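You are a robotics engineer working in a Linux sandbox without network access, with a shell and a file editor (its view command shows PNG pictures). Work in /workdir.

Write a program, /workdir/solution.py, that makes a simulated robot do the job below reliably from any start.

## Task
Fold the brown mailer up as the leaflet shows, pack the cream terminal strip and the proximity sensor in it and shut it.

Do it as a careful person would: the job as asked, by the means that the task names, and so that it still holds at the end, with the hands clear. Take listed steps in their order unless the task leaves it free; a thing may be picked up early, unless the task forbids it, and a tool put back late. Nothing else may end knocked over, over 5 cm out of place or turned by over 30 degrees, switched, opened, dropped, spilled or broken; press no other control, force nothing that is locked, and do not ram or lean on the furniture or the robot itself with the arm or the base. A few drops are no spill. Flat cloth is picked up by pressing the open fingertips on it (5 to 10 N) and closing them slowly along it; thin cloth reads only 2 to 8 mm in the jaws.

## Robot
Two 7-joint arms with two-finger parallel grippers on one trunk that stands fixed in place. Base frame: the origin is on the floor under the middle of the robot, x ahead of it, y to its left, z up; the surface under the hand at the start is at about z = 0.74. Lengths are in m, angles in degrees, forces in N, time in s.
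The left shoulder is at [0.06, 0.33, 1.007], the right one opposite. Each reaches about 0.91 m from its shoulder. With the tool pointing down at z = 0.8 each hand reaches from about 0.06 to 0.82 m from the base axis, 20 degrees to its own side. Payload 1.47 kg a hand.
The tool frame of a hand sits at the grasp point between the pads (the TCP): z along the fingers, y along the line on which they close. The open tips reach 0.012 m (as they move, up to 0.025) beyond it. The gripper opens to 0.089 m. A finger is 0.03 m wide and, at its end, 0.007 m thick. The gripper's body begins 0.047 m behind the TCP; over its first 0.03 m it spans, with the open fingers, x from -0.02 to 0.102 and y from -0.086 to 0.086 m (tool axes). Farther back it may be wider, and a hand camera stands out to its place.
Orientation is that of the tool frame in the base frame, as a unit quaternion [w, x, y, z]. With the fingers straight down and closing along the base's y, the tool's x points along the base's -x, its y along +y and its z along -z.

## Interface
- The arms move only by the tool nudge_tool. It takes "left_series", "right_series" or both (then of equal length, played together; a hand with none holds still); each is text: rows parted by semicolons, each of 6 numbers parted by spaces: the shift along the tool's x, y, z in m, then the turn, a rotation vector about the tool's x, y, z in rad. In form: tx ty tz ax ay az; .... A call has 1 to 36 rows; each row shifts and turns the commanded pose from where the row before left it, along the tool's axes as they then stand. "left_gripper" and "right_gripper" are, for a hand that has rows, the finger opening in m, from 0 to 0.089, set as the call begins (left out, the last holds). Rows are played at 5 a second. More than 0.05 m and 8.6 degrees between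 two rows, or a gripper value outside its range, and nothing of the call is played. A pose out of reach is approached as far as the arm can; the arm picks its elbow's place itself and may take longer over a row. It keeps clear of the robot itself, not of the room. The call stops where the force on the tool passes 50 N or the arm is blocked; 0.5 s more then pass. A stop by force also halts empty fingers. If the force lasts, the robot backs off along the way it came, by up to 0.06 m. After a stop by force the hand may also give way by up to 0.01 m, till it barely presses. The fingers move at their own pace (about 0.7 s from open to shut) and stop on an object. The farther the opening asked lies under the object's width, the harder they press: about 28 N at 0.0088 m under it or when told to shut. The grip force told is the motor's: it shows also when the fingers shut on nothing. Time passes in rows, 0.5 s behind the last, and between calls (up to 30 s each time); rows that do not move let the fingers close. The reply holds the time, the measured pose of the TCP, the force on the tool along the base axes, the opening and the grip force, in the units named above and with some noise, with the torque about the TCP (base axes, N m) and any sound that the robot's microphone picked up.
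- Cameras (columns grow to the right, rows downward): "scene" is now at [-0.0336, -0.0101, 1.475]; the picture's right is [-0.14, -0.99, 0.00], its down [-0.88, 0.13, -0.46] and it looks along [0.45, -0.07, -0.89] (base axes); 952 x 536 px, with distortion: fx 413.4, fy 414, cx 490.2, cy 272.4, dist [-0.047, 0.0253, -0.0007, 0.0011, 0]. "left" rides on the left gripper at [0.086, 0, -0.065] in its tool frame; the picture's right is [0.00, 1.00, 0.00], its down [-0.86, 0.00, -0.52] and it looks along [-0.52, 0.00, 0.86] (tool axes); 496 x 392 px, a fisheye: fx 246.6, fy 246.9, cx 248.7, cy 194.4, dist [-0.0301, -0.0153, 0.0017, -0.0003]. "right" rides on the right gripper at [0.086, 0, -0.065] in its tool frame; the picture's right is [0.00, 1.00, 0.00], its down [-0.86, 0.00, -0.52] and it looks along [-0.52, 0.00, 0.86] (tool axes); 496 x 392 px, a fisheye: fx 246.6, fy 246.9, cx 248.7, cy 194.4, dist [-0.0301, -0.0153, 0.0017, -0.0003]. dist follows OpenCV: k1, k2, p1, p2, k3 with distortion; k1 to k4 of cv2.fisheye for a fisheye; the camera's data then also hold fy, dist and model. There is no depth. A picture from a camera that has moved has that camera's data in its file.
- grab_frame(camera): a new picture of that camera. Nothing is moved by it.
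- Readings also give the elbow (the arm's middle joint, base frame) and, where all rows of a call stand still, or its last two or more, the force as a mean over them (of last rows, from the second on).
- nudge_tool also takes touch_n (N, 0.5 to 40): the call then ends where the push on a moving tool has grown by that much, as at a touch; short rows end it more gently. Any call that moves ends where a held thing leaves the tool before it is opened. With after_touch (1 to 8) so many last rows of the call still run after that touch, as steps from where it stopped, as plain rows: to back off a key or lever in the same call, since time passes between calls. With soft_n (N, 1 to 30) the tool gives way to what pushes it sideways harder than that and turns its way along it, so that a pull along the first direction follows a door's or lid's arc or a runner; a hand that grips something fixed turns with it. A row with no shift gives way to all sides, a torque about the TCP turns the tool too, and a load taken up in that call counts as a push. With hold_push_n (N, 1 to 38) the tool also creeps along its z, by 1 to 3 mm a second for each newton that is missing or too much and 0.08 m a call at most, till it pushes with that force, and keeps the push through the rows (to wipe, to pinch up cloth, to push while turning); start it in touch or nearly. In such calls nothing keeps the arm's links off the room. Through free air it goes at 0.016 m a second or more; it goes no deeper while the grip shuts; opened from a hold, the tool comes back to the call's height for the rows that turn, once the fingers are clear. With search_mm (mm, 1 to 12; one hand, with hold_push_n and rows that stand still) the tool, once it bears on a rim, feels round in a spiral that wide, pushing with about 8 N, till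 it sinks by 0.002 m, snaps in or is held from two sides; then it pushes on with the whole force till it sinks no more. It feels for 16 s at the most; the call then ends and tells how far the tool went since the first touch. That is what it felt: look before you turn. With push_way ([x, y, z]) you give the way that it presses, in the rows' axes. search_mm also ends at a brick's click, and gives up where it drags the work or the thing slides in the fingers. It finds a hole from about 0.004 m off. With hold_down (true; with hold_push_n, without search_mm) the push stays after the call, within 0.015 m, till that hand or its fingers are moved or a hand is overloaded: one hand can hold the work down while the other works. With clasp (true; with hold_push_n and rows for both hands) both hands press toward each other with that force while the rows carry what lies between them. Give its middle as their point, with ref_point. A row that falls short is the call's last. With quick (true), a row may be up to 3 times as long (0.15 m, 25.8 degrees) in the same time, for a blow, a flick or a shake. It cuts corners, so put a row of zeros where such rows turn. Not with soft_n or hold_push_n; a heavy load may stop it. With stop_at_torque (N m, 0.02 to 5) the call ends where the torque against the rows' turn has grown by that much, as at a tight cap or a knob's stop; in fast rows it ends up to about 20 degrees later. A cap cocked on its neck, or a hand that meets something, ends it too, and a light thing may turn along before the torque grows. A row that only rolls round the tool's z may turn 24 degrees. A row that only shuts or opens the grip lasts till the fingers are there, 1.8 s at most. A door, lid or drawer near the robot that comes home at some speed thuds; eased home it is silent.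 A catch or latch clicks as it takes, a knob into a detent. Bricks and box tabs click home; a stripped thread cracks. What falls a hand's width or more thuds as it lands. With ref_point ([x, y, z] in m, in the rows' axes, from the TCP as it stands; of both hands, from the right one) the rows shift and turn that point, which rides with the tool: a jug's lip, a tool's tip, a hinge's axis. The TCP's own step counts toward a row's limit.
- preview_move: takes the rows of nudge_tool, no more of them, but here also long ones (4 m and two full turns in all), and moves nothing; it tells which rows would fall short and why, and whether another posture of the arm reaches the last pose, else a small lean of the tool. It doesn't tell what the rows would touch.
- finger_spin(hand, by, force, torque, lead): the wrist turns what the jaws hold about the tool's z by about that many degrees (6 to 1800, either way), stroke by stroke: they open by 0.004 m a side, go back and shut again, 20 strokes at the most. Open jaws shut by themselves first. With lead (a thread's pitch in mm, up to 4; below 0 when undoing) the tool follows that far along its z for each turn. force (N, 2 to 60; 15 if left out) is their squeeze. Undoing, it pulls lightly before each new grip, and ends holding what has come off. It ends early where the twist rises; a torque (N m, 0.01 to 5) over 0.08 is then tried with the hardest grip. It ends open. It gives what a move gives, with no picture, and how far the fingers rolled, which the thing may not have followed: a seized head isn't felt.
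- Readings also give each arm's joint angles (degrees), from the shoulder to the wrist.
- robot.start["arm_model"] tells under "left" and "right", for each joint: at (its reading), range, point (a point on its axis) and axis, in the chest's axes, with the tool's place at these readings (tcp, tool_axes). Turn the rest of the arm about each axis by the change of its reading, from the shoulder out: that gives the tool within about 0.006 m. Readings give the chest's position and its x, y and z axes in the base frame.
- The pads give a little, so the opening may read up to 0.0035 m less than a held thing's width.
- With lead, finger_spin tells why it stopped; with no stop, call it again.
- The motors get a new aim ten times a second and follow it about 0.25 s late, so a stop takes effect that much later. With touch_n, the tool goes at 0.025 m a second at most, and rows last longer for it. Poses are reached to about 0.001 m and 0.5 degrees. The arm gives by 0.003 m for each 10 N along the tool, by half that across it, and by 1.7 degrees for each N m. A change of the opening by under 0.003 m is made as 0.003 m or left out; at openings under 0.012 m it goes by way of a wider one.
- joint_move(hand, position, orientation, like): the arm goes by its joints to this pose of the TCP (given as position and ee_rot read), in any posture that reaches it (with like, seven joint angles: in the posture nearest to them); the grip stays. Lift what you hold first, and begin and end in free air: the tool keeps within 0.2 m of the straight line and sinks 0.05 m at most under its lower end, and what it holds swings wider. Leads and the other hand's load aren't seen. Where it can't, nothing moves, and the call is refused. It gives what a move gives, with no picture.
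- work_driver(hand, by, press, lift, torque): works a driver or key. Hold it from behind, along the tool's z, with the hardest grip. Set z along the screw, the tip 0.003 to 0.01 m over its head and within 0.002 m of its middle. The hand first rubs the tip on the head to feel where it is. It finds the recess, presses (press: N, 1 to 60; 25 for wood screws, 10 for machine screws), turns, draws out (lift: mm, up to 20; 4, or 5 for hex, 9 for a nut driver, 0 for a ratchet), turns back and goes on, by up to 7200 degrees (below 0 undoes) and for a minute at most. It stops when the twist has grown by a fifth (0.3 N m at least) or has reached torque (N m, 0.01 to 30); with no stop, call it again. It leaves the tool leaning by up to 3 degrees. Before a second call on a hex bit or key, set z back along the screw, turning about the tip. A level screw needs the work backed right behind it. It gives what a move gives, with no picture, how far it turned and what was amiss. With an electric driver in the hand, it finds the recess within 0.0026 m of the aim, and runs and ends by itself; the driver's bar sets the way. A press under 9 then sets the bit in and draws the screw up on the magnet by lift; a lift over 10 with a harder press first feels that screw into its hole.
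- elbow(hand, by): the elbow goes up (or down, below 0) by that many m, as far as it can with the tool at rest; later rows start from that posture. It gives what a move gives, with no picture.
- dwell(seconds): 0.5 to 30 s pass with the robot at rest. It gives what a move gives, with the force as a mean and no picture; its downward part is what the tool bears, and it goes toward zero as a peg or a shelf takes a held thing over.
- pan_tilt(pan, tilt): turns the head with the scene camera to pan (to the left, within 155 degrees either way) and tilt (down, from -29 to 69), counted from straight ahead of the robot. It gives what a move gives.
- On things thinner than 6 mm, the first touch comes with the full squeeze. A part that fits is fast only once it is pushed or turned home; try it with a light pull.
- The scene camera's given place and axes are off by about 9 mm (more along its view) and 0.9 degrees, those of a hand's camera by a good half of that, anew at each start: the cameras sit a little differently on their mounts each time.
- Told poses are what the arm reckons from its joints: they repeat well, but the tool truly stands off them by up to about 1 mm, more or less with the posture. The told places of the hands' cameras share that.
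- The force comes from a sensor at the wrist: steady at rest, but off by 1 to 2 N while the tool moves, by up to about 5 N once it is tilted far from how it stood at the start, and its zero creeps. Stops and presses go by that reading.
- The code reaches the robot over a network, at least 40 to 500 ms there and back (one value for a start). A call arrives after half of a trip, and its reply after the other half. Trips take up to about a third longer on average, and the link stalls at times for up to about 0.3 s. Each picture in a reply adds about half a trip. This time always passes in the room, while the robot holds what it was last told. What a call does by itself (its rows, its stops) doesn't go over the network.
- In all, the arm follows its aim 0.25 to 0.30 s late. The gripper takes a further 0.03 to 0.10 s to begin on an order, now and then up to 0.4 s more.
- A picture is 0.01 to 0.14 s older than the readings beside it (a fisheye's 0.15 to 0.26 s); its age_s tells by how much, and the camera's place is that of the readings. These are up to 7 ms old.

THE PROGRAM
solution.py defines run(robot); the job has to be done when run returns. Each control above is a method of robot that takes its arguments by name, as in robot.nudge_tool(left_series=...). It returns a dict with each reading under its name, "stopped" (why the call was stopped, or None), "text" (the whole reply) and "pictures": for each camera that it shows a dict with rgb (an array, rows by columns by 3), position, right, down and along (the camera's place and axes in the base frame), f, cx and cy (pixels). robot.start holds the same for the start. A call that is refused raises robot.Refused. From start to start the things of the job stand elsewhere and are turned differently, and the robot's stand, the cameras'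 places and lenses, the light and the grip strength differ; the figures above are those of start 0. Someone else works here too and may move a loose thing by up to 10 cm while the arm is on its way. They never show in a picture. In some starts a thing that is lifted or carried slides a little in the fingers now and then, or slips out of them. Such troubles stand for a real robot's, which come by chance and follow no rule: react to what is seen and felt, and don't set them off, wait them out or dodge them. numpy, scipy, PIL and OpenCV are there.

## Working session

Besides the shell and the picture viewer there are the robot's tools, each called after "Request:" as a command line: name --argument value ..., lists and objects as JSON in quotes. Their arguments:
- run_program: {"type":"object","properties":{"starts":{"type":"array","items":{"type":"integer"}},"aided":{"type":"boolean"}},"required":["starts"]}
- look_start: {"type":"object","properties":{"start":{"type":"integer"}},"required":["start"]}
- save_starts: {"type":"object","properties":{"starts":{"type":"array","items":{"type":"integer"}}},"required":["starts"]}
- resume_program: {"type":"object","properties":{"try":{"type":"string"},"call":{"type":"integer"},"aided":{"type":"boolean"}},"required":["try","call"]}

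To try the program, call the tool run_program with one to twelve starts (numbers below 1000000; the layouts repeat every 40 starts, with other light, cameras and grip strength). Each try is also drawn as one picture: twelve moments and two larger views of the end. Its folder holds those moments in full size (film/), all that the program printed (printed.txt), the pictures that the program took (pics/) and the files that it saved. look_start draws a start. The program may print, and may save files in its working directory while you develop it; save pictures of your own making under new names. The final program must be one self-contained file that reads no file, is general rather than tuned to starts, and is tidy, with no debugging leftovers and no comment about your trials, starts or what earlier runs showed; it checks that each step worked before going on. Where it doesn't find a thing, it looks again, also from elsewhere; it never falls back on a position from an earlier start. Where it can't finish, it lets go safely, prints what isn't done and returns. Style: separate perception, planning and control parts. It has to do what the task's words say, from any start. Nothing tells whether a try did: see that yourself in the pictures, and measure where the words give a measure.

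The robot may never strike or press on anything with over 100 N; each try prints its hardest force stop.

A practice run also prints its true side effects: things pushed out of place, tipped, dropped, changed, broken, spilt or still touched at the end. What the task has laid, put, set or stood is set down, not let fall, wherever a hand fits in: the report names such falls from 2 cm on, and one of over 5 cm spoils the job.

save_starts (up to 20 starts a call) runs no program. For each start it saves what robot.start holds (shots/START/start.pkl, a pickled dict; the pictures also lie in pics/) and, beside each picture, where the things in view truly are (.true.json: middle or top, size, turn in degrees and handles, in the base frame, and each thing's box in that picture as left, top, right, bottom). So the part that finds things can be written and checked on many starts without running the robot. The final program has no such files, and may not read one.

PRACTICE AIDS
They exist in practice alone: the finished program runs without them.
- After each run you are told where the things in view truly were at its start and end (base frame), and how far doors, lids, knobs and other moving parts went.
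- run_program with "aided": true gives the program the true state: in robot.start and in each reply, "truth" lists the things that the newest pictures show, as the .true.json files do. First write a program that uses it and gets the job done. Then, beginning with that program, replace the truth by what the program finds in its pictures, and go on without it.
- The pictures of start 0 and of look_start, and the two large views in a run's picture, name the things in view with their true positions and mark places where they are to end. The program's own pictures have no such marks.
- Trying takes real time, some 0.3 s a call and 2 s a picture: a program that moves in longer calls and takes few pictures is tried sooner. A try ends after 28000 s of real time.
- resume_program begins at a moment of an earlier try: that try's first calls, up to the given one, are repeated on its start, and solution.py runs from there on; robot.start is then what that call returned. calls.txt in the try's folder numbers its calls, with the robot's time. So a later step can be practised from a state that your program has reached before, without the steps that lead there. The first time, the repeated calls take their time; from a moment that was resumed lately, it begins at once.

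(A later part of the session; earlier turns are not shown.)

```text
truly, parts that move: brown mailer left inner wall turns from 90 (shut) to 0 (open) degrees: 0 at the start, 0 to 109.7 on the way, 92.9 at the end; brown mailer left wall top turns from 90 (shut) to 0 (open) degrees: 0 at the start, 0 to 99.1 on the way, 86.4 at the end; brown mailer left outer wall turns from 90 (shut) to 0 (open) degrees: -0 at the start, -0 to 90.4 on the way, 89.6 at the end; brown mailer left front ear turns from 90 (shut) to 0 (open) degrees: -0 at the start, -11.6 to 149.4 on the way, 89.5 at the end; brown mailer left back ear turns from 90 (shut) to 0 (open) degrees: 0 at the start, -4.4 to 137.7 on the way, 89.5 at the end; brown mailer right front ear turns from 90 (shut) to 0 (open) degrees: -0 at the start, -11.6 to 143.4 on the way, 89.5 at the end; brown mailer right wall top turns from 90 (shut) to 0 (open) degrees: 0 at the start, 0 to 98.6 on the way, 88.5 at the end; brown mailer right inner wall turns from 90 (shut) to 0 (open) degrees: 0 at the start, 0 to 108.9 on the way, 90.9 at the end
The mailer is folded, packed and shut.

start 59: the program ran to its end; ended at 984 s after 367 calls; force stops 0; side effects: none; picture: runs/055_start59/film.png
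truly, at the start (base frame, m): brown mailer middle [0.425, -0.171, 0.741], turned -114.0 degrees; cream terminal strip middle [0.427, 0.243, 0.748], turned -163.0 degrees; brown mailer inside top [0.428, -0.172, 0.743], turned -114.0 degrees; proximity sensor middle [0.414, -0.428, 0.752], turned -109.0 degrees; brown mailer left inner wall middle [0.505, 0.006, 0.741], turned to 0.0 degrees (shut 90.0, open 0.0); brown mailer left wall top middle [0.491, -0.025, 0.741], turned to 0.0 degrees (shut 90.0, open 0.0); brown mailer left outer wall middle [0.476, -0.057, 0.741], turned to -0.0 degrees (shut 90.0, open 0.0); brown mailer left front ear middle [0.393, -0.03, 0.741], turned to -0.0 degrees (shut 90.0, open 0.0); brown mailer right lid wing middle [0.54, -0.339, 0.741], turned to 0.0 degrees (shut 90.0, open 0.0); brown mailer right back ear middle [0.456, -0.311, 0.741], turned to 0.0 degrees (shut 90.0, open 0.0); yellow cloth middle [0.566, -0.579, 0.757], its own corners [[0.667, -0.554, 0.748], [0.647, -0.634, 0.741], [0.514, -0.615, 0.741], [0.517, -0.479, 0.741]], 29% lying open; brown mailer right inner wall middle [0.344, -0.348, 0.741], turned to 0.0 degrees (shut 90.0, open 0.0); brown mailer right wall top middle [0.359, -0.316, 0.741], turned to 0.0 degrees (shut 90.0, open 0.0); brown mailer left back ear middle [0.551, -0.102, 0.741], turned to 0.0 degrees (shut 90.0, open 0.0); brown mailer right outer wall middle [0.373, -0.285, 0.741], turned to -0.0 degrees (shut 90.0, open 0.0); brown mailer front wall middle [0.345, -0.135, 0.741], turned to 0.0 degrees (shut 90.0, open 0.0)
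truly, at the end (base frame, m): grey t-shirt middle [0.607, 0.367, 0.784], its own corners (two of the hem, then the upper outer ends) [[0.616, 0.273, 0.744], [0.588, 0.378, 0.742], [0.736, 0.287, 0.752], [0.547, 0.298, 0.741]], the middle of its top edge [0.639, 0.478, 0.744], 12% lying open; brown mailer left wall top middle [0.439, 0.064, 0.805], turned to 87.5 degrees (shut 90.0, open 0.0); brown mailer right wall top middle [0.44, -0.117, 0.805], turned to 87.4 degrees (shut 90.0, open 0.0); brown mailer left outer wall middle [0.439, 0.067, 0.773], turned to 89.6 degrees (shut 90.0, open 0.0); brown mailer left inner wall middle [0.439, 0.06, 0.774], turned to 91.9 degrees (shut 90.0, open 0.0); brown mailer right outer wall middle [0.44, -0.12, 0.773], turned to 89.6 degrees (shut 90.0, open 0.0); brown mailer right inner wall middle [0.44, -0.113, 0.774], turned to 91.9 degrees (shut 90.0, open 0.0); yellow cloth middle [0.566, -0.579, 0.757], its own corners [[0.667, -0.554, 0.748], [0.647, -0.634, 0.741], [0.514, -0.615, 0.741], [0.517, -0.479, 0.741]], 29% lying open; folded grey t-shirt middle [0.453, 0.631, 0.769], turned -89.0 degrees; brown mailer lid middle [0.44, -0.027, 0.802], turned to 91.4 degrees (shut 90.0, open 0.0); folded grey t-shirt middle [0.459, 0.638, 0.75], turned -91.0 degrees; brown mailer front wall middle [0.383, -0.027, 0.773], turned to 89.4 degrees (shut 90.0, open 0.0)
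truly, parts that move: brown mailer left inner wall turns from 90 (shut) to 0 (open) degrees: 0 at the start, 0 to 108.6 on the way, 91.9 at the end; brown mailer left wall top turns from 90 (shut) to 0 (open) degrees: 0 at the start, 0 to 99 on the way, 87.5 at the end; brown mailer left outer wall turns from 90 (shut) to 0 (open) degrees: -0 at the start, -0 to 90.4 on the way, 89.6 at the end; brown mailer left front ear turns from 90 (shut) to 0 (open) degrees: -0 at the start, -12.6 to 145.5 on the way, 89.5 at the end; brown mailer right lid wing turns from 90 (shut) to 0 (open) degrees: 0 at the start, 0 to 172 on the way, 103.2 at the end; brown mailer right back ear turns from 90 (shut) to 0 (open) degrees: 0 at the start, -4.2 to 138.3 on the way, 89.5 at the end; brown mailer right inner wall turns from 90 (shut) to 0 (open) degrees: 0 at the start, 0 to 103.1 on the way, 91.9 at the end; brown mailer right wall top turns from 90 (shut) to 0 (open) degrees: 0 at the start, 0 to 99.7 on the way, 87.4 at the end
The mailer is folded, packed and shut.

start 61: the program ran to its end; ended at 1097 s after 399 calls; force stops 0; side effects: none; picture: runs/055_start61/film.png
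truly, at the start (base frame, m): brown mailer middle [0.427, -0.158, 0.741], turned -108.0 degrees; cream terminal strip middle [0.435, 0.178, 0.748], turned 179.0 degrees; brown mailer inside top [0.431, -0.159, 0.743], turned -108.0 degrees; proximity sensor middle [0.426, -0.449, 0.752], turned -83.0 degrees; brown mailer left inner wall middle [0.486, 0.027, 0.741], turned to 0.0 degrees (shut 90.0, open 0.0); brown mailer left wall top middle [0.476, -0.006, 0.741], turned to 0.0 degrees (shut 90.0, open 0.0); brown mailer left outer wall middle [0.465, -0.039, 0.741], turned to -0.0 degrees (shut 90.0, open 0.0); brown mailer left front ear middle [0.38, -0.022, 0.741], turned to -0.0 degrees (shut 90.0, open 0.0); brown mailer left back ear middle [0.545, -0.075, 0.741], turned to 0.0 degrees (shut 90.0, open 0.0); brown mailer right inner wall middle [0.367, -0.343, 0.741], turned to 0.0 degrees (shut 90.0, open 0.0); brown mailer right wall top middle [0.378, -0.31, 0.741], turned to 0.0 degrees (shut 90.0, open 0.0); yellow cloth middle [0.566, -0.579, 0.757], its own corners [[0.667, -0.554, 0.748], [0.647, -0.634, 0.741], [0.514, -0.615, 0.741], [0.517, -0.479, 0.741]], 29% lying open; brown mailer right back ear middle [0.474, -0.294, 0.741], turned to 0.0 degrees (shut 90.0, open 0.0); brown mailer right outer wall middle [0.388, -0.277, 0.741], turned to -0.0 degrees (shut 90.0, open 0.0); brown mailer front wall middle [0.343, -0.131, 0.741], turned to 0.0 degrees (shut 90.0, open 0.0); brown mailer right lid wing middle [0.561, -0.312, 0.741], turned to 0.0 degrees (shut 90.0, open 0.0)
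truly, at the end (base frame, m): grey t-shirt middle [0.607, 0.367, 0.784], its own corners (two of the hem, then the upper outer ends) [[0.616, 0.273, 0.744], [0.588, 0.378, 0.742], [0.736, 0.287, 0.752], [0.547, 0.298, 0.741]], the middle of its top edge [0.639, 0.478, 0.744], 12% lying open; brown mailer left wall top middle [0.445, 0.001, 0.805], turned to 87.1 degrees (shut 90.0, open 0.0); yellow cloth middle [0.566, -0.579, 0.757], its own corners [[0.667, -0.554, 0.748], [0.647, -0.634, 0.741], [0.514, -0.615, 0.741], [0.517, -0.479, 0.741]], 29% lying open; brown mailer right wall top middle [0.414, -0.176, 0.805], turned to 87.6 degrees (shut 90.0, open 0.0); brown mailer left outer wall middle [0.446, 0.005, 0.773], turned to 89.6 degrees (shut 90.0, open 0.0); brown mailer right outer wall middle [0.413, -0.18, 0.773], turned to 89.6 degrees (shut 90.0, open 0.0); brown mailer left inner wall middle [0.445, -0.002, 0.774], turned to 92.2 degrees (shut 90.0, open 0.0); brown mailer right inner wall middle [0.414, -0.173, 0.774], turned to 91.7 degrees (shut 90.0, open 0.0); brown mailer lid middle [0.43, -0.088, 0.802], turned to 91.4 degrees (shut 90.0, open 0.0); brown mailer front wall middle [0.374, -0.078, 0.773], turned to 89.4 degrees (shut 90.0, open 0.0)
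truly, parts that move: brown mailer left inner wall turns from 90 (shut) to 0 (open) degrees: 0 at the start, 0 to 108.9 on the way, 92.2 at the end; brown mailer left wall top turns from 90 (shut) to 0 (open) degrees: 0 at the start, 0 to 99 on the way, 87.1 at the end; brown mailer left outer wall turns from 90 (shut) to 0 (open) degrees: -0 at the start, -0 to 90.4 on the way, 89.6 at the end; brown mailer left front ear turns from 90 (shut) to 0 (open) degrees: -0 at the start, -12.4 to 141.1 on the way, 89.5 at the end; brown mailer left back ear turns from 90 (shut) to 0 (open) degrees: 0 at the start, -5 to 133.2 on the way, 89.5 at the end; brown mailer right inner wall turns from 90 (shut) to 0 (open) degrees: 0 at the start, 0 to 108.8 on the way, 91.7 at the end; brown mailer right wall top turns from 90 (shut) to 0 (open) degrees: 0 at the start, 0 to 99.6 on the way, 87.6 at the end; brown mailer right back ear turns from 90 (shut) to 0 (open) degrees: 0 at the start, -5 to 136.3 on the way, 89.5 at the end
The mailer is folded, packed and shut.

start 62: the program ran to its end; ended at 953 s after 367 calls; force stops 0; side effects: none; picture: runs/055_start62/film.png
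truly, at the start (base frame, m): brown mailer middle [0.408, -0.049, 0.741], turned -96.0 degrees; cream terminal strip middle [0.427, 0.342, 0.748], turned 37.0 degrees; brown mailer inside top [0.412, -0.049, 0.743], turned -96.0 degrees; proximity sensor middle [0.408, -0.367, 0.752], turned -126.0 degrees; brown mailer right outer wall middle [0.396, -0.173, 0.741], turned to -0.0 degrees (shut 90.0, open 0.0); brown mailer right wall top middle [0.392, -0.208, 0.741], turned to 0.0 degrees (shut 90.0, open 0.0); brown mailer right back ear middle [0.483, -0.172, 0.741], turned to 0.0 degrees (shut 90.0, open 0.0); brown mailer right inner wall middle [0.388, -0.242, 0.741], turned to 0.0 degrees (shut 90.0, open 0.0); brown mailer right front ear middle [0.31, -0.154, 0.741], turned to -0.0 degrees (shut 90.0, open 0.0); brown mailer back wall middle [0.496, -0.058, 0.741], turned to -0.0 degrees (shut 90.0, open 0.0); brown mailer right lid wing middle [0.571, -0.171, 0.741], turned to 0.0 degrees (shut 90.0, open 0.0); brown mailer front wall middle [0.321, -0.04, 0.741], turned to 0.0 degrees (shut 90.0, open 0.0); brown mailer left wall top middle [0.425, 0.11, 0.741], turned to 0.0 degrees (shut 90.0, open 0.0); brown mailer left inner wall middle [0.428, 0.144, 0.741], turned to 0.0 degrees (shut 90.0, open 0.0); brown mailer left front ear middle [0.334, 0.075, 0.741], turned to -0.0 degrees (shut 90.0, open 0.0); brown mailer left outer wall middle [0.421, 0.076, 0.741], turned to -0.0 degrees (shut 90.0, open 0.0)
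truly, at the end (base frame, m): grey t-shirt middle [0.607, 0.467, 0.784], its own corners (two of the hem, then the upper outer ends) [[0.616, 0.373, 0.744], [0.588, 0.478, 0.742], [0.736, 0.387, 0.752], [0.547, 0.398, 0.741]], the middle of its top edge [0.639, 0.578, 0.744], 12% lying open; brown mailer left wall top middle [0.439, 0.151, 0.805], turned to 88.4 degrees (shut 90.0, open 0.0); brown mailer right wall top middle [0.467, -0.027, 0.805], turned to 86.9 degrees (shut 90.0, open 0.0); brown mailer left outer wall middle [0.438, 0.154, 0.773], turned to 89.6 degrees (shut 90.0, open 0.0); brown mailer left inner wall middle [0.439, 0.147, 0.774], turned to 91.0 degrees (shut 90.0, open 0.0); brown mailer right outer wall middle [0.467, -0.031, 0.773], turned to 89.6 degrees (shut 90.0, open 0.0); yellow cloth middle [0.566, -0.479, 0.757], its own corners [[0.667, -0.454, 0.748], [0.646, -0.534, 0.741], [0.514, -0.515, 0.741], [0.517, -0.379, 0.741]], 29% lying open; brown mailer right inner wall middle [0.466, -0.024, 0.774], turned to 92.5 degrees (shut 90.0, open 0.0); brown mailer lid middle [0.453, 0.062, 0.802], turned to 91.5 degrees (shut 90.0, open 0.0); folded grey t-shirt middle [0.453, 0.731, 0.769], turned -89.0 degrees; brown mailer front wall middle [0.396, 0.053, 0.773], turned to 89.4 degrees (shut 90.0, open 0.0)
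truly, parts that move: brown mailer right outer wall turns from 90 (shut) to 0 (open) degrees: -0 at the start, -0 to 90.4 on the way, 89.6 at the end; brown mailer right wall top turns from 90 (shut) to 0 (open) degrees: 0 at the start, 0 to 99 on the way, 86.9 at the end; brown mailer right back ear turns from 90 (shut) to 0 (open) degrees: 0 at the start, -4.6 to 135.9 on the way, 89.5 at the end; brown mailer right inner wall turns from 90 (shut) to 0 (open) degrees: 0 at the start, 0 to 108.7 on the way, 92.5 at the end; brown mailer right front ear turns from 90 (shut) to 0 (open) degrees: -0 at the start, -12.2 to 145 on the way, 89.5 at the end; brown mailer back wall turns from 90 (shut) to 0 (open) degrees: -0 at the start, -0 to 137.8 on the way, 90.9 at the end; brown mailer right lid wing turns from 90 (shut) to 0 (open) degrees: 0 at the start, -7 to 172 on the way, 103.2 at the end; brown mailer front wall turns from 90 (shut) to 0 (open) degrees: 0 at the start, 0 to 142.3 on the way, 89.4 at the end
The mailer is folded, packed and shut.

start 63: the program ran to its end; ended at 997 s after 370 calls; force stops 0; side effects: none; picture: runs/055_start63/film.png
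truly, at the start (base frame, m): brown mailer middle [0.381, 0.003, 0.741], turned -93.0 degrees; cream terminal strip middle [0.362, 0.389, 0.748], turned -164.0 degrees; brown mailer inside top [0.385, 0.003, 0.743], turned -93.0 degrees; proximity sensor middle [0.364, -0.311, 0.752], turned -115.0 degrees; brown mailer left back ear middle [0.473, 0.114, 0.741], turned to 0.0 degrees (shut 90.0, open 0.0); brown mailer left lid wing middle [0.56, 0.101, 0.741], turned to 0.0 degrees (shut 90.0, open 0.0); brown mailer left inner wall middle [0.39, 0.197, 0.741], turned to 0.0 degrees (shut 90.0, open 0.0); brown mailer left wall top middle [0.388, 0.163, 0.741], turned to 0.0 degrees (shut 90.0, open 0.0); brown mailer left outer wall middle [0.387, 0.128, 0.741], turned to -0.0 degrees (shut 90.0, open 0.0); brown mailer right lid wing middle [0.551, -0.109, 0.741], turned to 0.0 degrees (shut 90.0, open 0.0); brown mailer right back ear middle [0.463, -0.115, 0.741], turned to 0.0 degrees (shut 90.0, open 0.0); brown mailer right inner wall middle [0.372, -0.191, 0.741], turned to 0.0 degrees (shut 90.0, open 0.0); brown mailer right wall top middle [0.374, -0.156, 0.741], turned to 0.0 degrees (shut 90.0, open 0.0); brown mailer right outer wall middle [0.376, -0.121, 0.741], turned to -0.0 degrees (shut 90.0, open 0.0); yellow cloth middle [0.516, -0.429, 0.757], its own corners [[0.617, -0.404, 0.748], [0.596, -0.484, 0.741], [0.464, -0.465, 0.741], [0.467, -0.329, 0.741]], 29% lying open; brown mailer back wall middle [0.469, 0.0, 0.741], turned to -0.0 degrees (shut 90.0, open 0.0)
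truly, at the end (base frame, m): grey t-shirt middle [0.557, 0.517, 0.784], its own corners (two of the hem, then the upper outer ends) [[0.565, 0.423, 0.744], [0.538, 0.528, 0.742], [0.686, 0.437, 0.752], [0.497, 0.448, 0.741]], the middle of its top edge [0.589, 0.628, 0.744], 12% lying open; brown mailer left wall top middle [0.421, 0.196, 0.805], turned to 84.0 degrees (shut 90.0, open 0.0); yellow cloth middle [0.516, -0.429, 0.757], its own corners [[0.617, -0.404, 0.748], [0.596, -0.484, 0.741], [0.464, -0.465, 0.741], [0.467, -0.329, 0.741]], 29% lying open; brown mailer left outer wall middle [0.421, 0.199, 0.773], turned to 89.6 degrees (shut 90.0, open 0.0); brown mailer left inner wall middle [0.422, 0.192, 0.774], turned to 95.3 degrees (shut 90.0, open 0.0); brown mailer right wall top middle [0.455, 0.018, 0.805], turned to 84.8 degrees (shut 90.0, open 0.0); brown mailer left lid wing middle [0.425, 0.182, 0.78], turned to 103.2 degrees (shut 90.0, open 0.0); brown mailer right outer wall middle [0.455, 0.015, 0.773], turned to 89.6 degrees (shut 90.0, open 0.0); brown mailer right inner wall middle [0.454, 0.022, 0.774], turned to 94.5 degrees (shut 90.0, open 0.0); brown mailer lid middle [0.438, 0.107, 0.802], turned to 91.5 degrees (shut 90.0, open 0.0); folded grey t-shirt middle [0.403, 0.781, 0.769], turned -89.0 degrees
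truly, parts that move: brown mailer left back ear turns from 90 (shut) to 0 (open) degrees: 0 at the start, -4 to 138.6 on the way, 89.5 at the end; brown mailer left lid wing turns from 90 (shut) to 0 (open) degrees: 0 at the start, -8.3 to 172 on the way, 103.2 at the end; brown mailer left inner wall turns from 90 (shut) to 0 (open) degrees: 0 at the start, 0 to 109.5 on the way, 95.3 at the end; brown mailer left wall top turns from 90 (shut) to 0 (open) degrees: 0 at the start, 0 to 99.1 on the way, 84 at the end; brown mailer left outer wall turns from 90 (shut) to 0 (open) degrees: -0 at the start, -0 to 90.4 on the way, 89.6 at the end; brown mailer right lid wing turns from 90 (shut) to 0 (open) degrees: 0 at the start, 0 to 172 on the way, 103.2 at the end; brown mailer right back ear turns from 90 (shut) to 0 (open) degrees: 0 at the start, -4 to 132 on the way, 89.5 at the end; brown mailer right inner wall turns from 90 (shut) to 0 (open) degrees: 0 at the start, 0 to 108.3 on the way, 94.5 at the end
The mailer is folded, packed and shut.

start 64: the program ran to its end; ended at 1006 s after 366 calls; force stops 0; side effects: none; picture: runs/055_start64/film.png
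truly, at the start (base frame, m): brown mailer middle [0.457, -0.058, 0.741], turned -94.0 degrees; cream terminal strip middle [0.472, 0.262, 0.748], turned 145.0 degrees; brown mailer inside top [0.461, -0.058, 0.743], turned -94.0 degrees; proximity sensor middle [0.471, -0.385, 0.752], turned -98.0 degrees; brown mailer left wall top middle [0.469, 0.101, 0.741], turned to 0.0 degrees (shut 90.0, open 0.0); brown mailer left outer wall middle [0.466, 0.067, 0.741], turned to -0.0 degrees (shut 90.0, open 0.0); brown mailer left inner wall middle [0.471, 0.136, 0.741], turned to 0.0 degrees (shut 90.0, open 0.0); brown mailer left front ear middle [0.379, 0.063, 0.741], turned to -0.0 degrees (shut 90.0, open 0.0); brown mailer left back ear middle [0.552, 0.05, 0.741], turned to 0.0 degrees (shut 90.0, open 0.0); brown mailer right inner wall middle [0.443, -0.252, 0.741], turned to 0.0 degrees (shut 90.0, open 0.0); brown mailer front wall middle [0.37, -0.051, 0.741], turned to 0.0 degrees (shut 90.0, open 0.0); brown mailer right wall top middle [0.445, -0.217, 0.741], turned to 0.0 degrees (shut 90.0, open 0.0); brown mailer right outer wall middle [0.448, -0.183, 0.741], turned to -0.0 degrees (shut 90.0, open 0.0); brown mailer right front ear middle [0.362, -0.166, 0.741], turned to -0.0 degrees (shut 90.0, open 0.0); brown mailer back wall middle [0.545, -0.065, 0.741], turned to -0.0 degrees (shut 90.0, open 0.0); brown mailer left lid wing middle [0.639, 0.034, 0.741], turned to 0.0 degrees (shut 90.0, open 0.0)
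truly, at the end (base frame, m): brown mailer left wall top middle [0.445, 0.077, 0.805], turned to 85.9 degrees (shut 90.0, open 0.0); brown mailer right wall top middle [0.445, -0.103, 0.805], turned to 86.6 degrees (shut 90.0, open 0.0); grey t-shirt middle [0.657, 0.417, 0.784], its own corners (two of the hem, then the upper outer ends) [[0.666, 0.323, 0.744], [0.638, 0.428, 0.742], [0.786, 0.337, 0.752], [0.597, 0.348, 0.741]], the middle of its top edge [0.689, 0.528, 0.744], 12% lying open; brown mailer left outer wall middle [0.445, 0.08, 0.773], turned to 89.6 degrees (shut 90.0, open 0.0); brown mailer right outer wall middle [0.445, -0.107, 0.773], turned to 89.6 degrees (shut 90.0, open 0.0); brown mailer left inner wall middle [0.445, 0.073, 0.774], turned to 93.4 degrees (shut 90.0, open 0.0); brown mailer right inner wall middle [0.445, -0.1, 0.774], turned to 92.8 degrees (shut 90.0, open 0.0); yellow cloth middle [0.616, -0.529, 0.757], its own corners [[0.717, -0.504, 0.748], [0.697, -0.584, 0.741], [0.564, -0.565, 0.741], [0.567, -0.429, 0.741]], 29% lying open; brown mailer lid middle [0.446, -0.013, 0.802], turned to 91.4 degrees (shut 90.0, open 0.0)
truly, parts that move: brown mailer left wall top turns from 90 (shut) to 0 (open) degrees: 0 at the start, 0 to 99.1 on the way, 85.9 at the end; brown mailer left outer wall turns from 90 (shut) to 0 (open) degrees: -0 at the start, -0 to 90.4 on the way, 89.6 at the end; brown mailer left inner wall turns from 90 (shut) to 0 (open) degrees: 0 at the start, 0 to 109.1 on the way, 93.4 at the end; brown mailer left front ear turns from 90 (shut) to 0 (open) degrees: -0 at the start, -12.7 to 149.7 on the way, 89.5 at the end; brown mailer left back ear turns from 90 (shut) to 0 (open) degrees: 0 at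 the start, -3.6 to 134 on the way, 89.5 at the end; brown mailer right inner wall turns from 90 (shut) to 0 (open) degrees: 0 at the start, 0 to 108.4 on the way, 92.8 at the end; brown mailer front wall turns from 90 (shut) to 0 (open) degrees: 0 at the start, 0 to 142.4 on the way, 89.4 at the end; brown mailer right wall top turns from 90 (shut) to 0 (open) degrees: 0 at the start, 0 to 99.5 on the way, 86.6 at the end
The mailer is folded, packed and shut.

start 66: the program ran to its end; ended at 1068 s after 372 calls; force stops 0; side effects: none; picture: runs/055_start66/film.png
truly, at the start (base frame, m): brown mailer middle [0.374, -0.082, 0.741], turned -66.0 degrees; cream terminal strip middle [0.435, 0.347, 0.748], turned -175.0 degrees; brown mailer inside top [0.377, -0.08, 0.743], turned -66.0 degrees; proximity sensor middle [0.431, -0.365, 0.752], turned -71.0 degrees; brown mailer right outer wall middle [0.424, -0.196, 0.741], turned to -0.0 degrees (shut 90.0, open 0.0); brown mailer right wall top middle [0.438, -0.228, 0.741], turned to 0.0 degrees (shut 90.0, open 0.0); brown mailer right inner wall middle [0.452, -0.259, 0.741], turned to 0.0 degrees (shut 90.0, open 0.0); brown mailer right front ear middle [0.341, -0.222, 0.741], turned to -0.0 degrees (shut 90.0, open 0.0); brown mailer left lid wing middle [0.491, 0.085, 0.741], turned to 0.0 degrees (shut 90.0, open 0.0); brown mailer left back ear middle [0.407, 0.059, 0.741], turned to 0.0 degrees (shut 90.0, open 0.0); brown mailer right back ear middle [0.499, -0.152, 0.741], turned to 0.0 degrees (shut 90.0, open 0.0); brown mailer front wall middle [0.293, -0.117, 0.741], turned to 0.0 degrees (shut 90.0, open 0.0); brown mailer left wall top middle [0.309, 0.065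, 0.741], turned to 0.0 degrees (shut 90.0, open 0.0); brown mailer left inner wall middle [0.296, 0.096, 0.741], turned to 0.0 degrees (shut 90.0, open 0.0); brown mailer left outer wall middle [0.323, 0.033, 0.741], turned to -0.0 degrees (shut 90.0, open 0.0); brown mailer back wall middle [0.454, -0.046, 0.741], turned to -0.0 degrees (shut 90.0, open 0.0)
truly, at the end (base frame, m): grey t-shirt middle [0.607, 0.467, 0.784], its own corners (two of the hem, then the upper outer ends) [[0.616, 0.373, 0.744], [0.588, 0.478, 0.742], [0.736, 0.387, 0.752], [0.547, 0.398, 0.741]], the middle of its top edge [0.639, 0.578, 0.744], 12% lying open; brown mailer left wall top middle [0.439, 0.166, 0.805], turned to 85.5 degrees (shut 90.0, open 0.0); brown mailer right wall top middle [0.474, -0.01, 0.805], turned to 85.9 degrees (shut 90.0, open 0.0); brown mailer left outer wall middle [0.438, 0.17, 0.773], turned to 89.6 degrees (shut 90.0, open 0.0); brown mailer left inner wall middle [0.44, 0.163, 0.774], turned to 93.8 degrees (shut 90.0, open 0.0); brown mailer right outer wall middle [0.475, -0.014, 0.773], turned to 89.6 degrees (shut 90.0, open 0.0); brown mailer right inner wall middle [0.473, -0.007, 0.774], turned to 93.4 degrees (shut 90.0, open 0.0); yellow cloth middle [0.566, -0.479, 0.757], its own corners [[0.667, -0.454, 0.748], [0.646, -0.534, 0.741], [0.514, -0.515, 0.741], [0.517, -0.379, 0.741]], 29% lying open; folded grey t-shirt middle [0.453, 0.731, 0.769], turned -89.0 degrees; brown mailer lid middle [0.457, 0.078, 0.802], turned to 91.5 degrees (shut 90.0, open 0.0); folded grey t-shirt middle [0.459, 0.738, 0.75], turned -91.0 degrees; brown mailer front wall middle [0.401, 0.067, 0.773], turned to 89.4 degrees (shut 90.0, open 0.0)
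truly, parts that move: brown mailer right outer wall turns from 90 (shut) to 0 (open) degrees: -0 at the start, -0 to 90.4 on the way, 89.6 at the end; brown mailer right wall top turns from 90 (shut) to 0 (open) degrees: 0 at the start, 0 to 99.1 on the way, 85.9 at the end; brown mailer right inner wall turns from 90 (shut) to 0 (open) degrees: 0 at the start, 0 to 109.4 on the way, 93.4 at the end; brown mailer right front ear turns from 90 (shut) to 0 (open) degrees: -0 at the start, -12.6 to 147.1 on the way, 89.5 at the end; brown mailer left lid wing turns from 90 (shut) to 0 (open) degrees: 0 at the start, -8.1 to 172 on the way, 103.2 at the end; brown mailer left back ear turns from 90 (shut) to 0 (open) degrees: 0 at the start, -3.9 to 138.3 on the way, 89.5 at the end; brown mailer right back ear turns from 90 (shut) to 0 (open) degrees: 0 at the start, -3.9 to 135.6 on the way, 89.5 at the end; brown mailer front wall turns from 90 (shut) to 0 (open) degrees: 0 at the start, 0 to 142.4 on the way, 89.4 at the end
The mailer is folded, packed and shut.

start 67: the program ran to its end; ended at 1134 s after 410 calls; force stops 0; side effects: none; picture: runs/055_start67/film.png
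truly, at the start (base frame, m): brown mailer middle [0.365, -0.102, 0.741], turned -85.0 degrees; cream terminal strip middle [0.339, 0.267, 0.748], turned 107.0 degrees; brown mailer inside top [0.368, -0.102, 0.743], turned -85.0 degrees; proximity sensor middle [0.337, -0.42, 0.752], turned -66.0 degrees; brown mailer right inner wall middle [0.382, -0.296, 0.741], turned to 0.0 degrees (shut 90.0, open 0.0); brown mailer right back ear middle [0.461, -0.209, 0.741], turned to 0.0 degrees (shut 90.0, open 0.0); brown mailer right wall top middle [0.379, -0.262, 0.741], turned to 0.0 degrees (shut 90.0, open 0.0); brown mailer left back ear middle [0.441, 0.02, 0.741], turned to 0.0 degrees (shut 90.0, open 0.0); brown mailer left lid wing middle [0.529, 0.018, 0.741], turned to 0.0 degrees (shut 90.0, open 0.0); brown mailer right outer wall middle [0.376, -0.227, 0.741], turned to -0.0 degrees (shut 90.0, open 0.0); brown mailer right lid wing middle [0.548, -0.192, 0.741], turned to 0.0 degrees (shut 90.0, open 0.0); brown mailer left outer wall middle [0.354, 0.022, 0.741], turned to -0.0 degrees (shut 90.0, open 0.0); brown mailer left wall top middle [0.35, 0.057, 0.741], turned to 0.0 degrees (shut 90.0, open 0.0); brown mailer back wall middle [0.452, -0.095, 0.741], turned to -0.0 degrees (shut 90.0, open 0.0); brown mailer left inner wall middle [0.347, 0.091, 0.741], turned to 0.0 degrees (shut 90.0, open 0.0); brown mailer lid middle [0.538, -0.087, 0.741], turned to -0.0 degrees (shut 90.0, open 0.0)
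truly, at the end (base frame, m): grey t-shirt middle [0.557, 0.417, 0.784], its own corners (two of the hem, then the upper outer ends) [[0.566, 0.323, 0.744], [0.538, 0.428, 0.742], [0.686, 0.337, 0.752], [0.497, 0.348, 0.741]], the middle of its top edge [0.589, 0.528, 0.744], 12% lying open; yellow cloth middle [0.516, -0.529, 0.757], its own corners [[0.617, -0.504, 0.748], [0.597, -0.584, 0.741], [0.464, -0.565, 0.741], [0.467, -0.429, 0.741]], 29% lying open; brown mailer left wall top middle [0.424, 0.077, 0.805], turned to 86.2 degrees (shut 90.0, open 0.0); brown mailer right wall top middle [0.426, -0.103, 0.805], turned to 88.1 degrees (shut 90.0, open 0.0); brown mailer left outer wall middle [0.424, 0.08, 0.773], turned to 89.6 degrees (shut 90.0, open 0.0); brown mailer right outer wall middle [0.426, -0.107, 0.773], turned to 89.6 degrees (shut 90.0, open 0.0); brown mailer left inner wall middle [0.424, 0.073, 0.774], turned to 93.1 degrees (shut 90.0, open 0.0); brown mailer right inner wall middle [0.426, -0.099, 0.774], turned to 91.2 degrees (shut 90.0, open 0.0); brown mailer lid middle [0.425, -0.013, 0.802], turned to 91.5 degrees (shut 90.0, open 0.0)
truly, parts that move: brown mailer right inner wall turns from 90 (shut) to 0 (open) degrees: 0 at the start, 0 to 109.6 on the way, 91.2 at the end; brown mailer right back ear turns from 90 (shut) to 0 (open) degrees: 0 at the start, -4.5 to 135.1 on the way, 89.5 at the end; brown mailer right wall top turns from 90 (shut) to 0 (open) degrees: 0 at the start, 0 to 99.6 on the way, 88.1 at the end; brown mailer left back ear turns from 90 (shut) to 0 (open) degrees: 0 at the start, -4.5 to 133.7 on the way, 89.5 at the end; brown mailer left lid wing turns from 90 (shut) to 0 (open) degrees: 0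 at the start, -7.4 to 172 on the way, 103.2 at the end; brown mailer right outer wall turns from 90 (shut) to 0 (open) degrees: -0 at the start, -0 to 90.4 on the way, 89.6 at the end; brown mailer right lid wing turns from 90 (shut) to 0 (open) degrees: 0 at the start, 0 to 172 on the way, 103.2 at the end; brown mailer left outer wall turns from 90 (shut) to 0 (open) degrees: -0 at the start, -0 to 90.4 on the way, 89.6 at the end
The mailer is folded, packed and shut.

start 68: the program ran to its end; ended at 954 s after 382 calls; force stops 0; side effects: none; picture: runs/055_start68/film.png
truly, at the start (base frame, m): brown mailer middle [0.372, -0.046, 0.741], turned -70.0 degrees; cream terminal strip middle [0.367, 0.272, 0.748], turned -1.0 degrees; brown mailer inside top [0.376, -0.045, 0.743], turned -70.0 degrees; proximity sensor middle [0.369, -0.369, 0.752], turned -106.0 degrees; brown mailer right inner wall middle [0.439, -0.229, 0.741], turned to 0.0 degrees (shut 90.0, open 0.0); brown mailer right back ear middle [0.493, -0.125, 0.741], turned to 0.0 degrees (shut 90.0, open 0.0); brown mailer right wall top middle [0.427, -0.197, 0.741], turned to 0.0 degrees (shut 90.0, open 0.0); brown mailer right lid wing middle [0.573, -0.085, 0.741], turned to 0.0 degrees (shut 90.0, open 0.0); brown mailer right outer wall middle [0.415, -0.164, 0.741], turned to -0.0 degrees (shut 90.0, open 0.0); yellow cloth middle [0.516, -0.479, 0.757], its own corners [[0.617, -0.454, 0.748], [0.596, -0.534, 0.741], [0.464, -0.515, 0.741], [0.467, -0.379, 0.741]], 29% lying open; mailer leaflet middle [0.758, -0.048, 0.873], turned -88.0 degrees; brown mailer left back ear middle [0.414, 0.091, 0.741], turned to 0.0 degrees (shut 90.0, open 0.0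); brown mailer left outer wall middle [0.329, 0.071, 0.741], turned to -0.0 degrees (shut 90.0, open 0.0); brown mailer left wall top middle [0.317, 0.104, 0.741], turned to 0.0 degrees (shut 90.0, open 0.0); brown mailer left inner wall middle [0.305, 0.136, 0.741], turned to 0.0 degrees (shut 90.0, open 0.0); brown mailer back wall middle [0.455, -0.016, 0.741], turned to -0.0 degrees (shut 90.0, open 0.0)
truly, at the end (base frame, m): grey t-shirt middle [0.557, 0.467, 0.784], its own corners (two of the hem, then the upper outer ends) [[0.566, 0.373, 0.744], [0.538, 0.478, 0.742], [0.686, 0.387, 0.752], [0.497, 0.398, 0.741]], the middle of its top edge [0.589, 0.578, 0.744], 12% lying open; yellow cloth middle [0.516, -0.479, 0.757], its own corners [[0.617, -0.454, 0.748], [0.596, -0.534, 0.741], [0.464, -0.515, 0.741], [0.467, -0.379, 0.741]], 29% lying open; brown mailer right wall top middle [0.419, -0.077, 0.805], turned to 87.2 degrees (shut 90.0, open 0.0); brown mailer left wall top middle [0.4, 0.102, 0.805], turned to 85.1 degrees (shut 90.0, open 0.0); brown mailer right outer wall middle [0.42, -0.08, 0.773], turned to 89.6 degrees (shut 90.0, open 0.0); brown mailer left outer wall middle [0.399, 0.106, 0.773], turned to 89.6 degrees (shut 90.0, open 0.0); brown mailer right inner wall middle [0.419, -0.073, 0.774], turned to 92.1 degrees (shut 90.0, open 0.0); brown mailer left inner wall middle [0.4, 0.098, 0.774], turned to 94.3 degrees (shut 90.0, open 0.0); brown mailer lid middle [0.41, 0.013, 0.802], turned to 91.5 degrees (shut 90.0, open 0.0); brown mailer front wall middle [0.353, 0.006, 0.773], turned to 89.4 degrees (shut 90.0, open 0.0)
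truly, parts that move: brown mailer right inner wall turns from 90 (shut) to 0 (open) degrees: 0 at the start, 0 to 108.7 on the way, 92.1 at the end; brown mailer right back ear turns from 90 (shut) to 0 (open) degrees: 0 at the start, -4.9 to 138 on the way, 89.5 at the end; brown mailer right wall top turns from 90 (shut) to 0 (open) degrees: 0 at the start, 0 to 98.9 on the way, 87.2 at the end; brown mailer right lid wing turns from 90 (shut) to 0 (open) degrees: 0 at the start, -6.1 to 172 on the way, 103.2 at the end; brown mailer right outer wall turns from 90 (shut) to 0 (open) degrees: -0 at the start, -0 to 90.4 on the way, 89.6 at the end; brown mailer left back ear turns from 90 (shut) to 0 (open) degrees: 0 at the start, -4.9 to 139.4 on the way, 89.5 at the end; brown mailer left outer wall turns from 90 (shut) to 0 (open) degrees: -0 at the start, -0 to 90.4 on the way, 89.6 at the end; brown mailer left wall top turns from 90 (shut) to 0 (open) degrees: 0 at the start, 0 to 98.9 on the way, 85.1 at the end
The mailer is folded, packed and shut.

start 69: the program ran to its end; ended at 907 s after 370 calls; force stops 0; side effects: none; picture: runs/055_start69/film.png
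truly, at the start (base frame, m): brown mailer middle [0.575, -0.038, 0.741], turned -97.0 degrees; cream terminal strip middle [0.591, 0.305, 0.748], turned -43.0 degrees; brown mailer inside top [0.579, -0.038, 0.743], turned -97.0 degrees; proximity sensor middle [0.59, -0.335, 0.752], turned -76.0 degrees; brown mailer left front ear middle [0.504, 0.087, 0.741], turned to -0.0 degrees (shut 90.0, open 0.0); brown mailer left inner wall middle [0.6, 0.155, 0.741], turned to 0.0 degrees (shut 90.0, open 0.0); brown mailer left wall top middle [0.596, 0.121, 0.741], turned to 0.0 degrees (shut 90.0, open 0.0); brown mailer left outer wall middle [0.591, 0.086, 0.741], turned to -0.0 degrees (shut 90.0, open 0.0); brown mailer right front ear middle [0.475, -0.141, 0.741], turned to -0.0 degrees (shut 90.0, open 0.0); brown mailer right inner wall middle [0.551, -0.23, 0.741], turned to 0.0 degrees (shut 90.0, open 0.0); brown mailer right wall top middle [0.555, -0.196, 0.741], turned to 0.0 degrees (shut 90.0, open 0.0); brown mailer right outer wall middle [0.56, -0.162, 0.741], turned to -0.0 degrees (shut 90.0, open 0.0); brown mailer front wall middle [0.488, -0.027, 0.741], turned to 0.0 degrees (shut 90.0, open 0.0); brown mailer left back ear middle [0.676, 0.065, 0.741], turned to 0.0 degrees (shut 90.0, open 0.0); brown mailer right back ear middle [0.647, -0.163, 0.741], turned to 0.0 degrees (shut 90.0, open 0.0); brown mailer back wall middle [0.663, -0.049, 0.741], turned to -0.0 degrees (shut 90.0, open 0.0)
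truly, at the end (base frame, m): brown mailer left wall top middle [0.492, 0.092, 0.805], turned to 86.4 degrees (shut 90.0, open 0.0); brown mailer right wall top middle [0.495, -0.088, 0.805], turned to 85.7 degrees (shut 90.0, open 0.0); brown mailer left outer wall middle [0.492, 0.095, 0.773], turned to 89.6 degrees (shut 90.0, open 0.0); brown mailer left inner wall middle [0.492, 0.088, 0.774], turned to 92.9 degrees (shut 90.0, open 0.0); brown mailer right outer wall middle [0.495, -0.092, 0.773], turned to 89.6 degrees (shut 90.0, open 0.0); brown mailer right inner wall middle [0.495, -0.084, 0.774], turned to 93.7 degrees (shut 90.0, open 0.0); brown mailer lid middle [0.494, 0.002, 0.802], turned to 91.5 degrees (shut 90.0, open 0.0)
truly, parts that move: brown mailer left front ear turns from 90 (shut) to 0 (open) degrees: -0 at the start, -12.4 to 145.6 on the way, 89.5 at the end; brown mailer left inner wall turns from 90 (shut) to 0 (open) degrees: 0 at the start, 0 to 108.3 on the way, 92.9 at the end; brown mailer left wall top turns from 90 (shut) to 0 (open) degrees: 0 at the start, 0 to 99.4 on the way, 86.4 at the end; brown mailer left outer wall turns from 90 (shut) to 0 (open) degrees: -0 at the start, -0 to 90.4 on the way, 89.6 at the end; brown mailer right front ear turns from 90 (shut) to 0 (open) degrees: -0 at the start, -12.4 to 142.6 on the way, 89.5 at the end; brown mailer right inner wall turns from 90 (shut) to 0 (open) degrees: 0 at the start, 0 to 109.1 on the way, 93.7 at the end; brown mailer right wall top turns from 90 (shut) to 0 (open) degrees: 0 at the start, 0 to 98.4 on the way, 85.7 at the end; brown mailer right outer wall turns from 90 (shut) to 0 (open) degrees: -0 at the start, -0 to 90.4 on the way, 89.6 at the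 end
The mailer is folded, packed and shut.
```

```bash
cd /workdir; grep -E "== done" runs/055_start57/log.txt | cut -c1-70; sed -n '/== pack/,$p' runs/055_start57/log.txt | grep -v -E "swing|go_home|set_out| look |PLAN" | dev/c 175 | head -75
```

```text
== done survey call 36 T(355 -159 z0 y-19.0 t0)
== done raise_front_wall call 76 T(435 -88 z1 y0.0 t0) F=85 B=41
== done raise_back_wall call 101 T(434 -89 z1 y0.0 t0) F=85 B=79
== done fold_sides call 232 T(433 -87 z0 y0.0 t0) F=90 B=89 lfe=90 rfe
== pack ()
234 FIND 434.3 -87.3 0.2 moved 0.0 err(1.3 -0.3 0.2) ag 0.94 cpu 0.3 lid=1 T(433 -87 z0 y0.0 t0)
 PART terminal strip asarray score 0.93 at 368 198 -44 err(0.5 -0.5 0.5) local [-65.9 285. ]
238 623s reach_for/hover l p[-66.8 285.3 123.9] o58.0 f[-0. -0.6 -0.5] T(433 -87 z0 y0.0 t0) 
 PART terminal strip asarray score 0.92 at 364 200 -44 err(-2.5 2.5 0.5) local [-68.9 288. ]
241 625s lay_in l p[-69.4 288.1 124.2] o58.0 f[ 0.2 -0.4 -0.3] T(433 -87 z0 y0.0 t0) 
242 630s lay_in l p[-71.2 289. 8.9] o58.0 f[ 0.2 -0.3 -0.2] T(433 -87 z0 y0.0 t0) 
243 632s lay_in l p[-71.6 289.4 5.8] o30.1 f[ 0.1 -0.4 -0.2] T(433 -87 z0 y0.0 t0) 
244 639s carry l p[-17.5 250.7 93. ] o30.1 f[-0.1 -0.4 -0.5] T(433 -87 z0 y0.0 t0) strip(410 163 z96 y0 t0) 
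245 FIND 434.4 -87.3 0.1 moved 0.1 err(1.4 -0.3 0.1) ag 0.94 cpu 0.3 lid=1 T(433 -87 z0 y0.0 t0)
 OVERHANG 50.0 [-6.1 -0.4 8.5]
248 642s carry l p[-10.6 176.5 93.4] o0.0 f[-0. -0.3 0.1] T(433 -87 z0 y0.0 t0) strip(411 126 z8 y8 t0) STOP r 6: the h
249 643s release l p[-10.1 176.5 92.9] o10.1 f[-0.1 -0.2 -0.1] T(433 -87 z0 y0.0 t0) 
250 646s withdraw l p[-10.7 176.3 245.3] o10.1 f[-0.2 -0.5 0. ] T(433 -87 z0 y0.0 t0) 
252 FIND 434.3 -87.2 0.1 moved 0.1 err(1.3 -0.2 0.1) ag 0.94 cpu 0.3 lid=1 T(433 -87 z0 y0.0 t0)
255 661s look_inside/view l p[-10.9 -54.1 255.5] o88.0 f[-0.4 -0.4 -0.3] T(433 -87 z0 y0.0 t0) 
 PART terminal strip detail score 0.35 at 421 3 3 err(10.3 -123.2 -5.0) local [-12.8 90. ]
259 FIND 434.3 -87.2 0.2 moved 0.1 err(1.3 -0.2 0.2) ag 0.94 cpu 0.3 lid=1 T(433 -87 z0 y0.0 t0)
 PART terminal strip asarray score 0.95 at 412 125 -172 err(1.5 -1.0 0.5) local [-21.2 212.3]
263 680s reach_for/hover r p[-19.8 212.9 123.6] o58.0 f[ 0.2 -0.6 0.3] T(433 -87 z0 y0.0 t0) 
 PART terminal strip asarray score 0.90 at 408 125 -173 err(-2.5 -1.0 -1.0) local [-25.2 212.3]
266 683s lay_in r p[-23.3 212.6 123.2] o58.0 f[-0. -0.5 0. ] T(433 -87 z0 y0.0 t0) 
267 688s lay_in r p[-25.3 212.4 8.1] o58.0 f[-0. -0.7 0.1] T(433 -87 z0 y0.0 t0) 
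268 690s lay_in r p[-25.9 212.6 5. ] o30.1 f[-0. -0.8 0.3] T(433 -87 z0 y0.0 t0) 
269 698s carry r p[ -27.7 -181.7 93.6] o30.1 f[ 0.1 -0.8 -0.2] T(403 -279 z2 y-41.0 t2) lid=-1 tuck=-1 strip(410 -269 z93 y7 t1) 
270 705s carry r p[ -17. -249.1 94.3] o30.1 f[ 0.1 -0.7 -0.4] T(411 -360 z0 y-23.0 t0) strip(415 -336 z94 y180 t1) sensor(368 -484 z12 y-118 t0)
271 FIND 413.9 -360.8 -22.5 moved 319.7 err(2.9 -0.8 0.5) ag 0.95 cpu 0.6 lid=-0 T(411 -360 z0 y-23.0 t0)
 OVERHANG None [-3. 0.2 5.4]
274 709s carry r p[ 0. 23.5 94.1] o30.1 f[ 0.5 -0.9 -0.6] T(411 -360 z0 y-23.0 t0) strip(420 -338 z94 y157 t1) 
275 716s lay_in/lower r p[ 0. 22.4 12. ] o30.1 f[ 0.6 -0.8 0.2] T(411 -360 z0 y-23.0 t0) strip(420 -339 z11 y157 t1) STOP r 35
276 718s release r p[-0.1 22.4 12.7] o38.9 f[ 0.5 -0.9 -0.4] T(411 -360 z0 y-23.0 t0) 
277 720s lay_in/leave r p[-10.4 23.7 119.2] o38.9 f[ 0.3 -0.6 -0.1] T(411 -360 z0 y-23.0 t0) 
278 722s withdraw r p[-10.8 24.3 246.2] o38.9 f[ 0.3 -0.6 -0.2] T(411 -360 z0 y-23.0 t0) 
280 FIND 413.9 -360.8 -22.6 moved 0.1 err(2.9 -0.8 0.4) ag 0.91 cpu 0.3 lid=-0 T(411 -360 z0 y-23.0 t0)
283 733s look_inside/view r p[-10.1 54.8 254.5] o88.0 f[ 0.3 -0.8 -0.2] T(411 -360 z0 y-23.0 t0) 
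 PART terminal strip detail score 0.75 at 421 -339 -23 err(0.9 0.2 0.0) local [-2. 23.]
287 FIND 413.8 -360.6 -22.6 moved 0.3 err(2.8 -0.6 0.4) ag 0.91 cpu 0.3 lid=-0 T(411 -360 z0 y-23.0 t0)
 PART proximity sensor asarray score 0.59 at 378 -480 54 err(9.5 4.0 -8.0) local [ 12.4 -124.1]
 PART proximity sensor greyness score 0.79 at 678 -195 90 err(309.5 289.0 28.0) local [179.7 254.4]
291 752s reach_for/hover r p[183.6 249.4 122.7] o56.0 f[ 0.3 -0.4 -0.1] T(411 -360 z0 y-23.0 t0) 
 PART proximity sensor asarray score 0.45 at 728 -253 -90 err(359.5 231.0 28.0) local [248.1 220.1]
 PART proximity sensor greyness score 0.55 at 682 -223 90 err(314.5 261.0 28.0) local [195.1 230.4]
294 756s lay_in r p[198.8 225.1 122.8] o56.0 f[ 0.1 -0.7 0. ] T(411 -360 z0 y-23.0 t0) 
295 760s lay_in r p[199.2 223.8 48.3] o56.0 f[ 0.4 -0.7 0. ] T(411 -360 z0 y-23.0 t0) STOP r 17
296 761s release r p[198.9 224.3 51.1] o64.8 f[ 0.5 -0.6 0.1] T(411 -360 z0 y-23.0 t0) 
297 764s withdraw r p[199.3 223.9 250.3] o64.8 f[ 0.4 -0.5 -0.3] T(411 -360 z0 y-23.0 t0) 
299 FIND 413.9 -360.5 -22.6 moved 0.2 err(2.9 -0.5 0.4) ag 0.91 cpu 0.3 lid=-0 T(411 -360 z0 y-23.0 t0)
302 775s look_inside/view r p[ -9.6 54.5 255.6] o88.0 f[ 0.6 -0.6 -0.1] T(411 -360 z0 y-23.0 t0) 
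 PART terminal strip detail score 0.76 at 421 -340 -22 err(0.9 -0.5 1.5) local [-1.6 22.1]
 PART proximity sensor detail score 0.17 at 382 -263 133 err(13.9 221.5 71.0) local [-67.2 78.2]
306 FIND 413.7 -360.7 -22.6 moved 0.3 err(2.7 -0.7 0.4) ag 0.90 cpu 0.3 lid=-0 T(411 -360 z0 y-23.0 t0)
 PART proximity sensor asarray score 0.58 at 378 -480 54 err(9.5 4.0 -8.0) local [ 12.4 -124.1]
 PART proximity sensor greyness score 0.74 at 700 -212 96 err(332.0 271.5 34.0) local [207.4 246.8]
310 797s reach_for/hover r p[209.6 241.4 122.7] o56.0 f[ 0.2 -0.6 0. ] T(411 -360 z0 y-23.0 t0) 
 PART proximity sensor asarray score 0.44 at 754 -250 -85 err(386.0 234.5 32.5) local [271.4 233.4]
 PART proximity sensor greyness score 0.67 at 707 -240 100 err(339.0 243.5 38.0) local [224.6 223.7]
313 800s lay_in r p[227.9 218. 123. ] o56.0 f[ 0.4 -0.6 -0.1] T(411 -360 z0 y-23.0 t0) 
314 803s lay_in r p[227.4 218.5 70. ] o56.0 f[ 0.6 -0.6 -0.1] T(411 -360 z0 y-23.0 t0) STOP r 13
315 804s release r p[227.5 217.7 72. ] o64.8 f[ 0.3 -0.4 0. ] T(411 -360 z0 y-23.0 t0) 
316 807s withdraw r p[228.1 216.4 251.2] o64.8 f[ 0.8 -0.9 0.1] T(411 -360 z0 y-23.0 t0) 
318 FIND 413.8 -360.6 -22.6 moved 0.1 err(2.8 -0.6 0.4) ag 0.91 cpu 0.3 lid=-0 T(411 -360 z0 y-23.0 t0)
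321 819s look_inside/view r p[-12.3 54.5 254.9] o88.0 f[ 0.9 -1. -0.4] T(411 -360 z0 y-23.0 t0) 
 PART terminal strip detail score 0.75 at 421 -339 -22 err(0.8 0.4 1.5) local [-2. 23.]
 PART proximity sensor detail score 0.17 at 385 -290 -115 err(16.8 194.4 3.5) local [-54.1 54.4]
325 FIND 413.8 -360.6 -22.6 moved 0.1 err(2.8 -0.6 0.4) ag 0.91 cpu 0.3 lid=-0 T(411 -360 z0 y-23.0 t0)
 PART proximity sensor asarray score 0.58 at 378 -480 54 err(9.5 4.0 -8.0) local [ 12.5 -124.2]
 PART proximity sensor greyness score 0.76 at 710 -215 94 err(342.0 269.0 32.0) local [217.3 248.4]
330 843s reach_for/hover r p[217.7 243.7 123.9] o56.0 f[ 0.5 -0.4 -0.1] T(411 -360 z0 y-23.0 t0) 
 PART proximity sensor asarray score 0.45 at 762 -248 -86 err(394.0 236.0 32.0) local [278. 238.]
 PART proximity sensor greyness score 0.67 at 718 -244 103 err(350.0 240.0 41.0) local [235.9 224.7]
333 846s lay_in r p[236.6 221.5 124. ] o56.0 f[ 0.1 -0.3 0. ] T(411 -360 z0 y-23.0 t0) 
334 849s lay_in r p[237.9 220.7 74.7] o56.0 f[ 0.5 -0.6 -0.2] T(411 -360 z0 y-23.0 t0) STOP r 12
335 850s release r p[237.7 221.1 76.8] o64.8 f[ 0.2 -0.7 0.2] T(411 -360 z0 y-23.0 t0) 
336 852s withdraw r p[237.1 221.4 249.8] o64.8 f[ 0.5 -0.5 -0.1] T(411 -360 z0 y-23.0 t0) 
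338 FIND 413.6 -360.7 -22.6 moved 0.3 err(2.6 -0.7 0.4) ag 0.91 cpu 0.3 lid=-0 T(411 -360 z0 y-23.0 t0)
```

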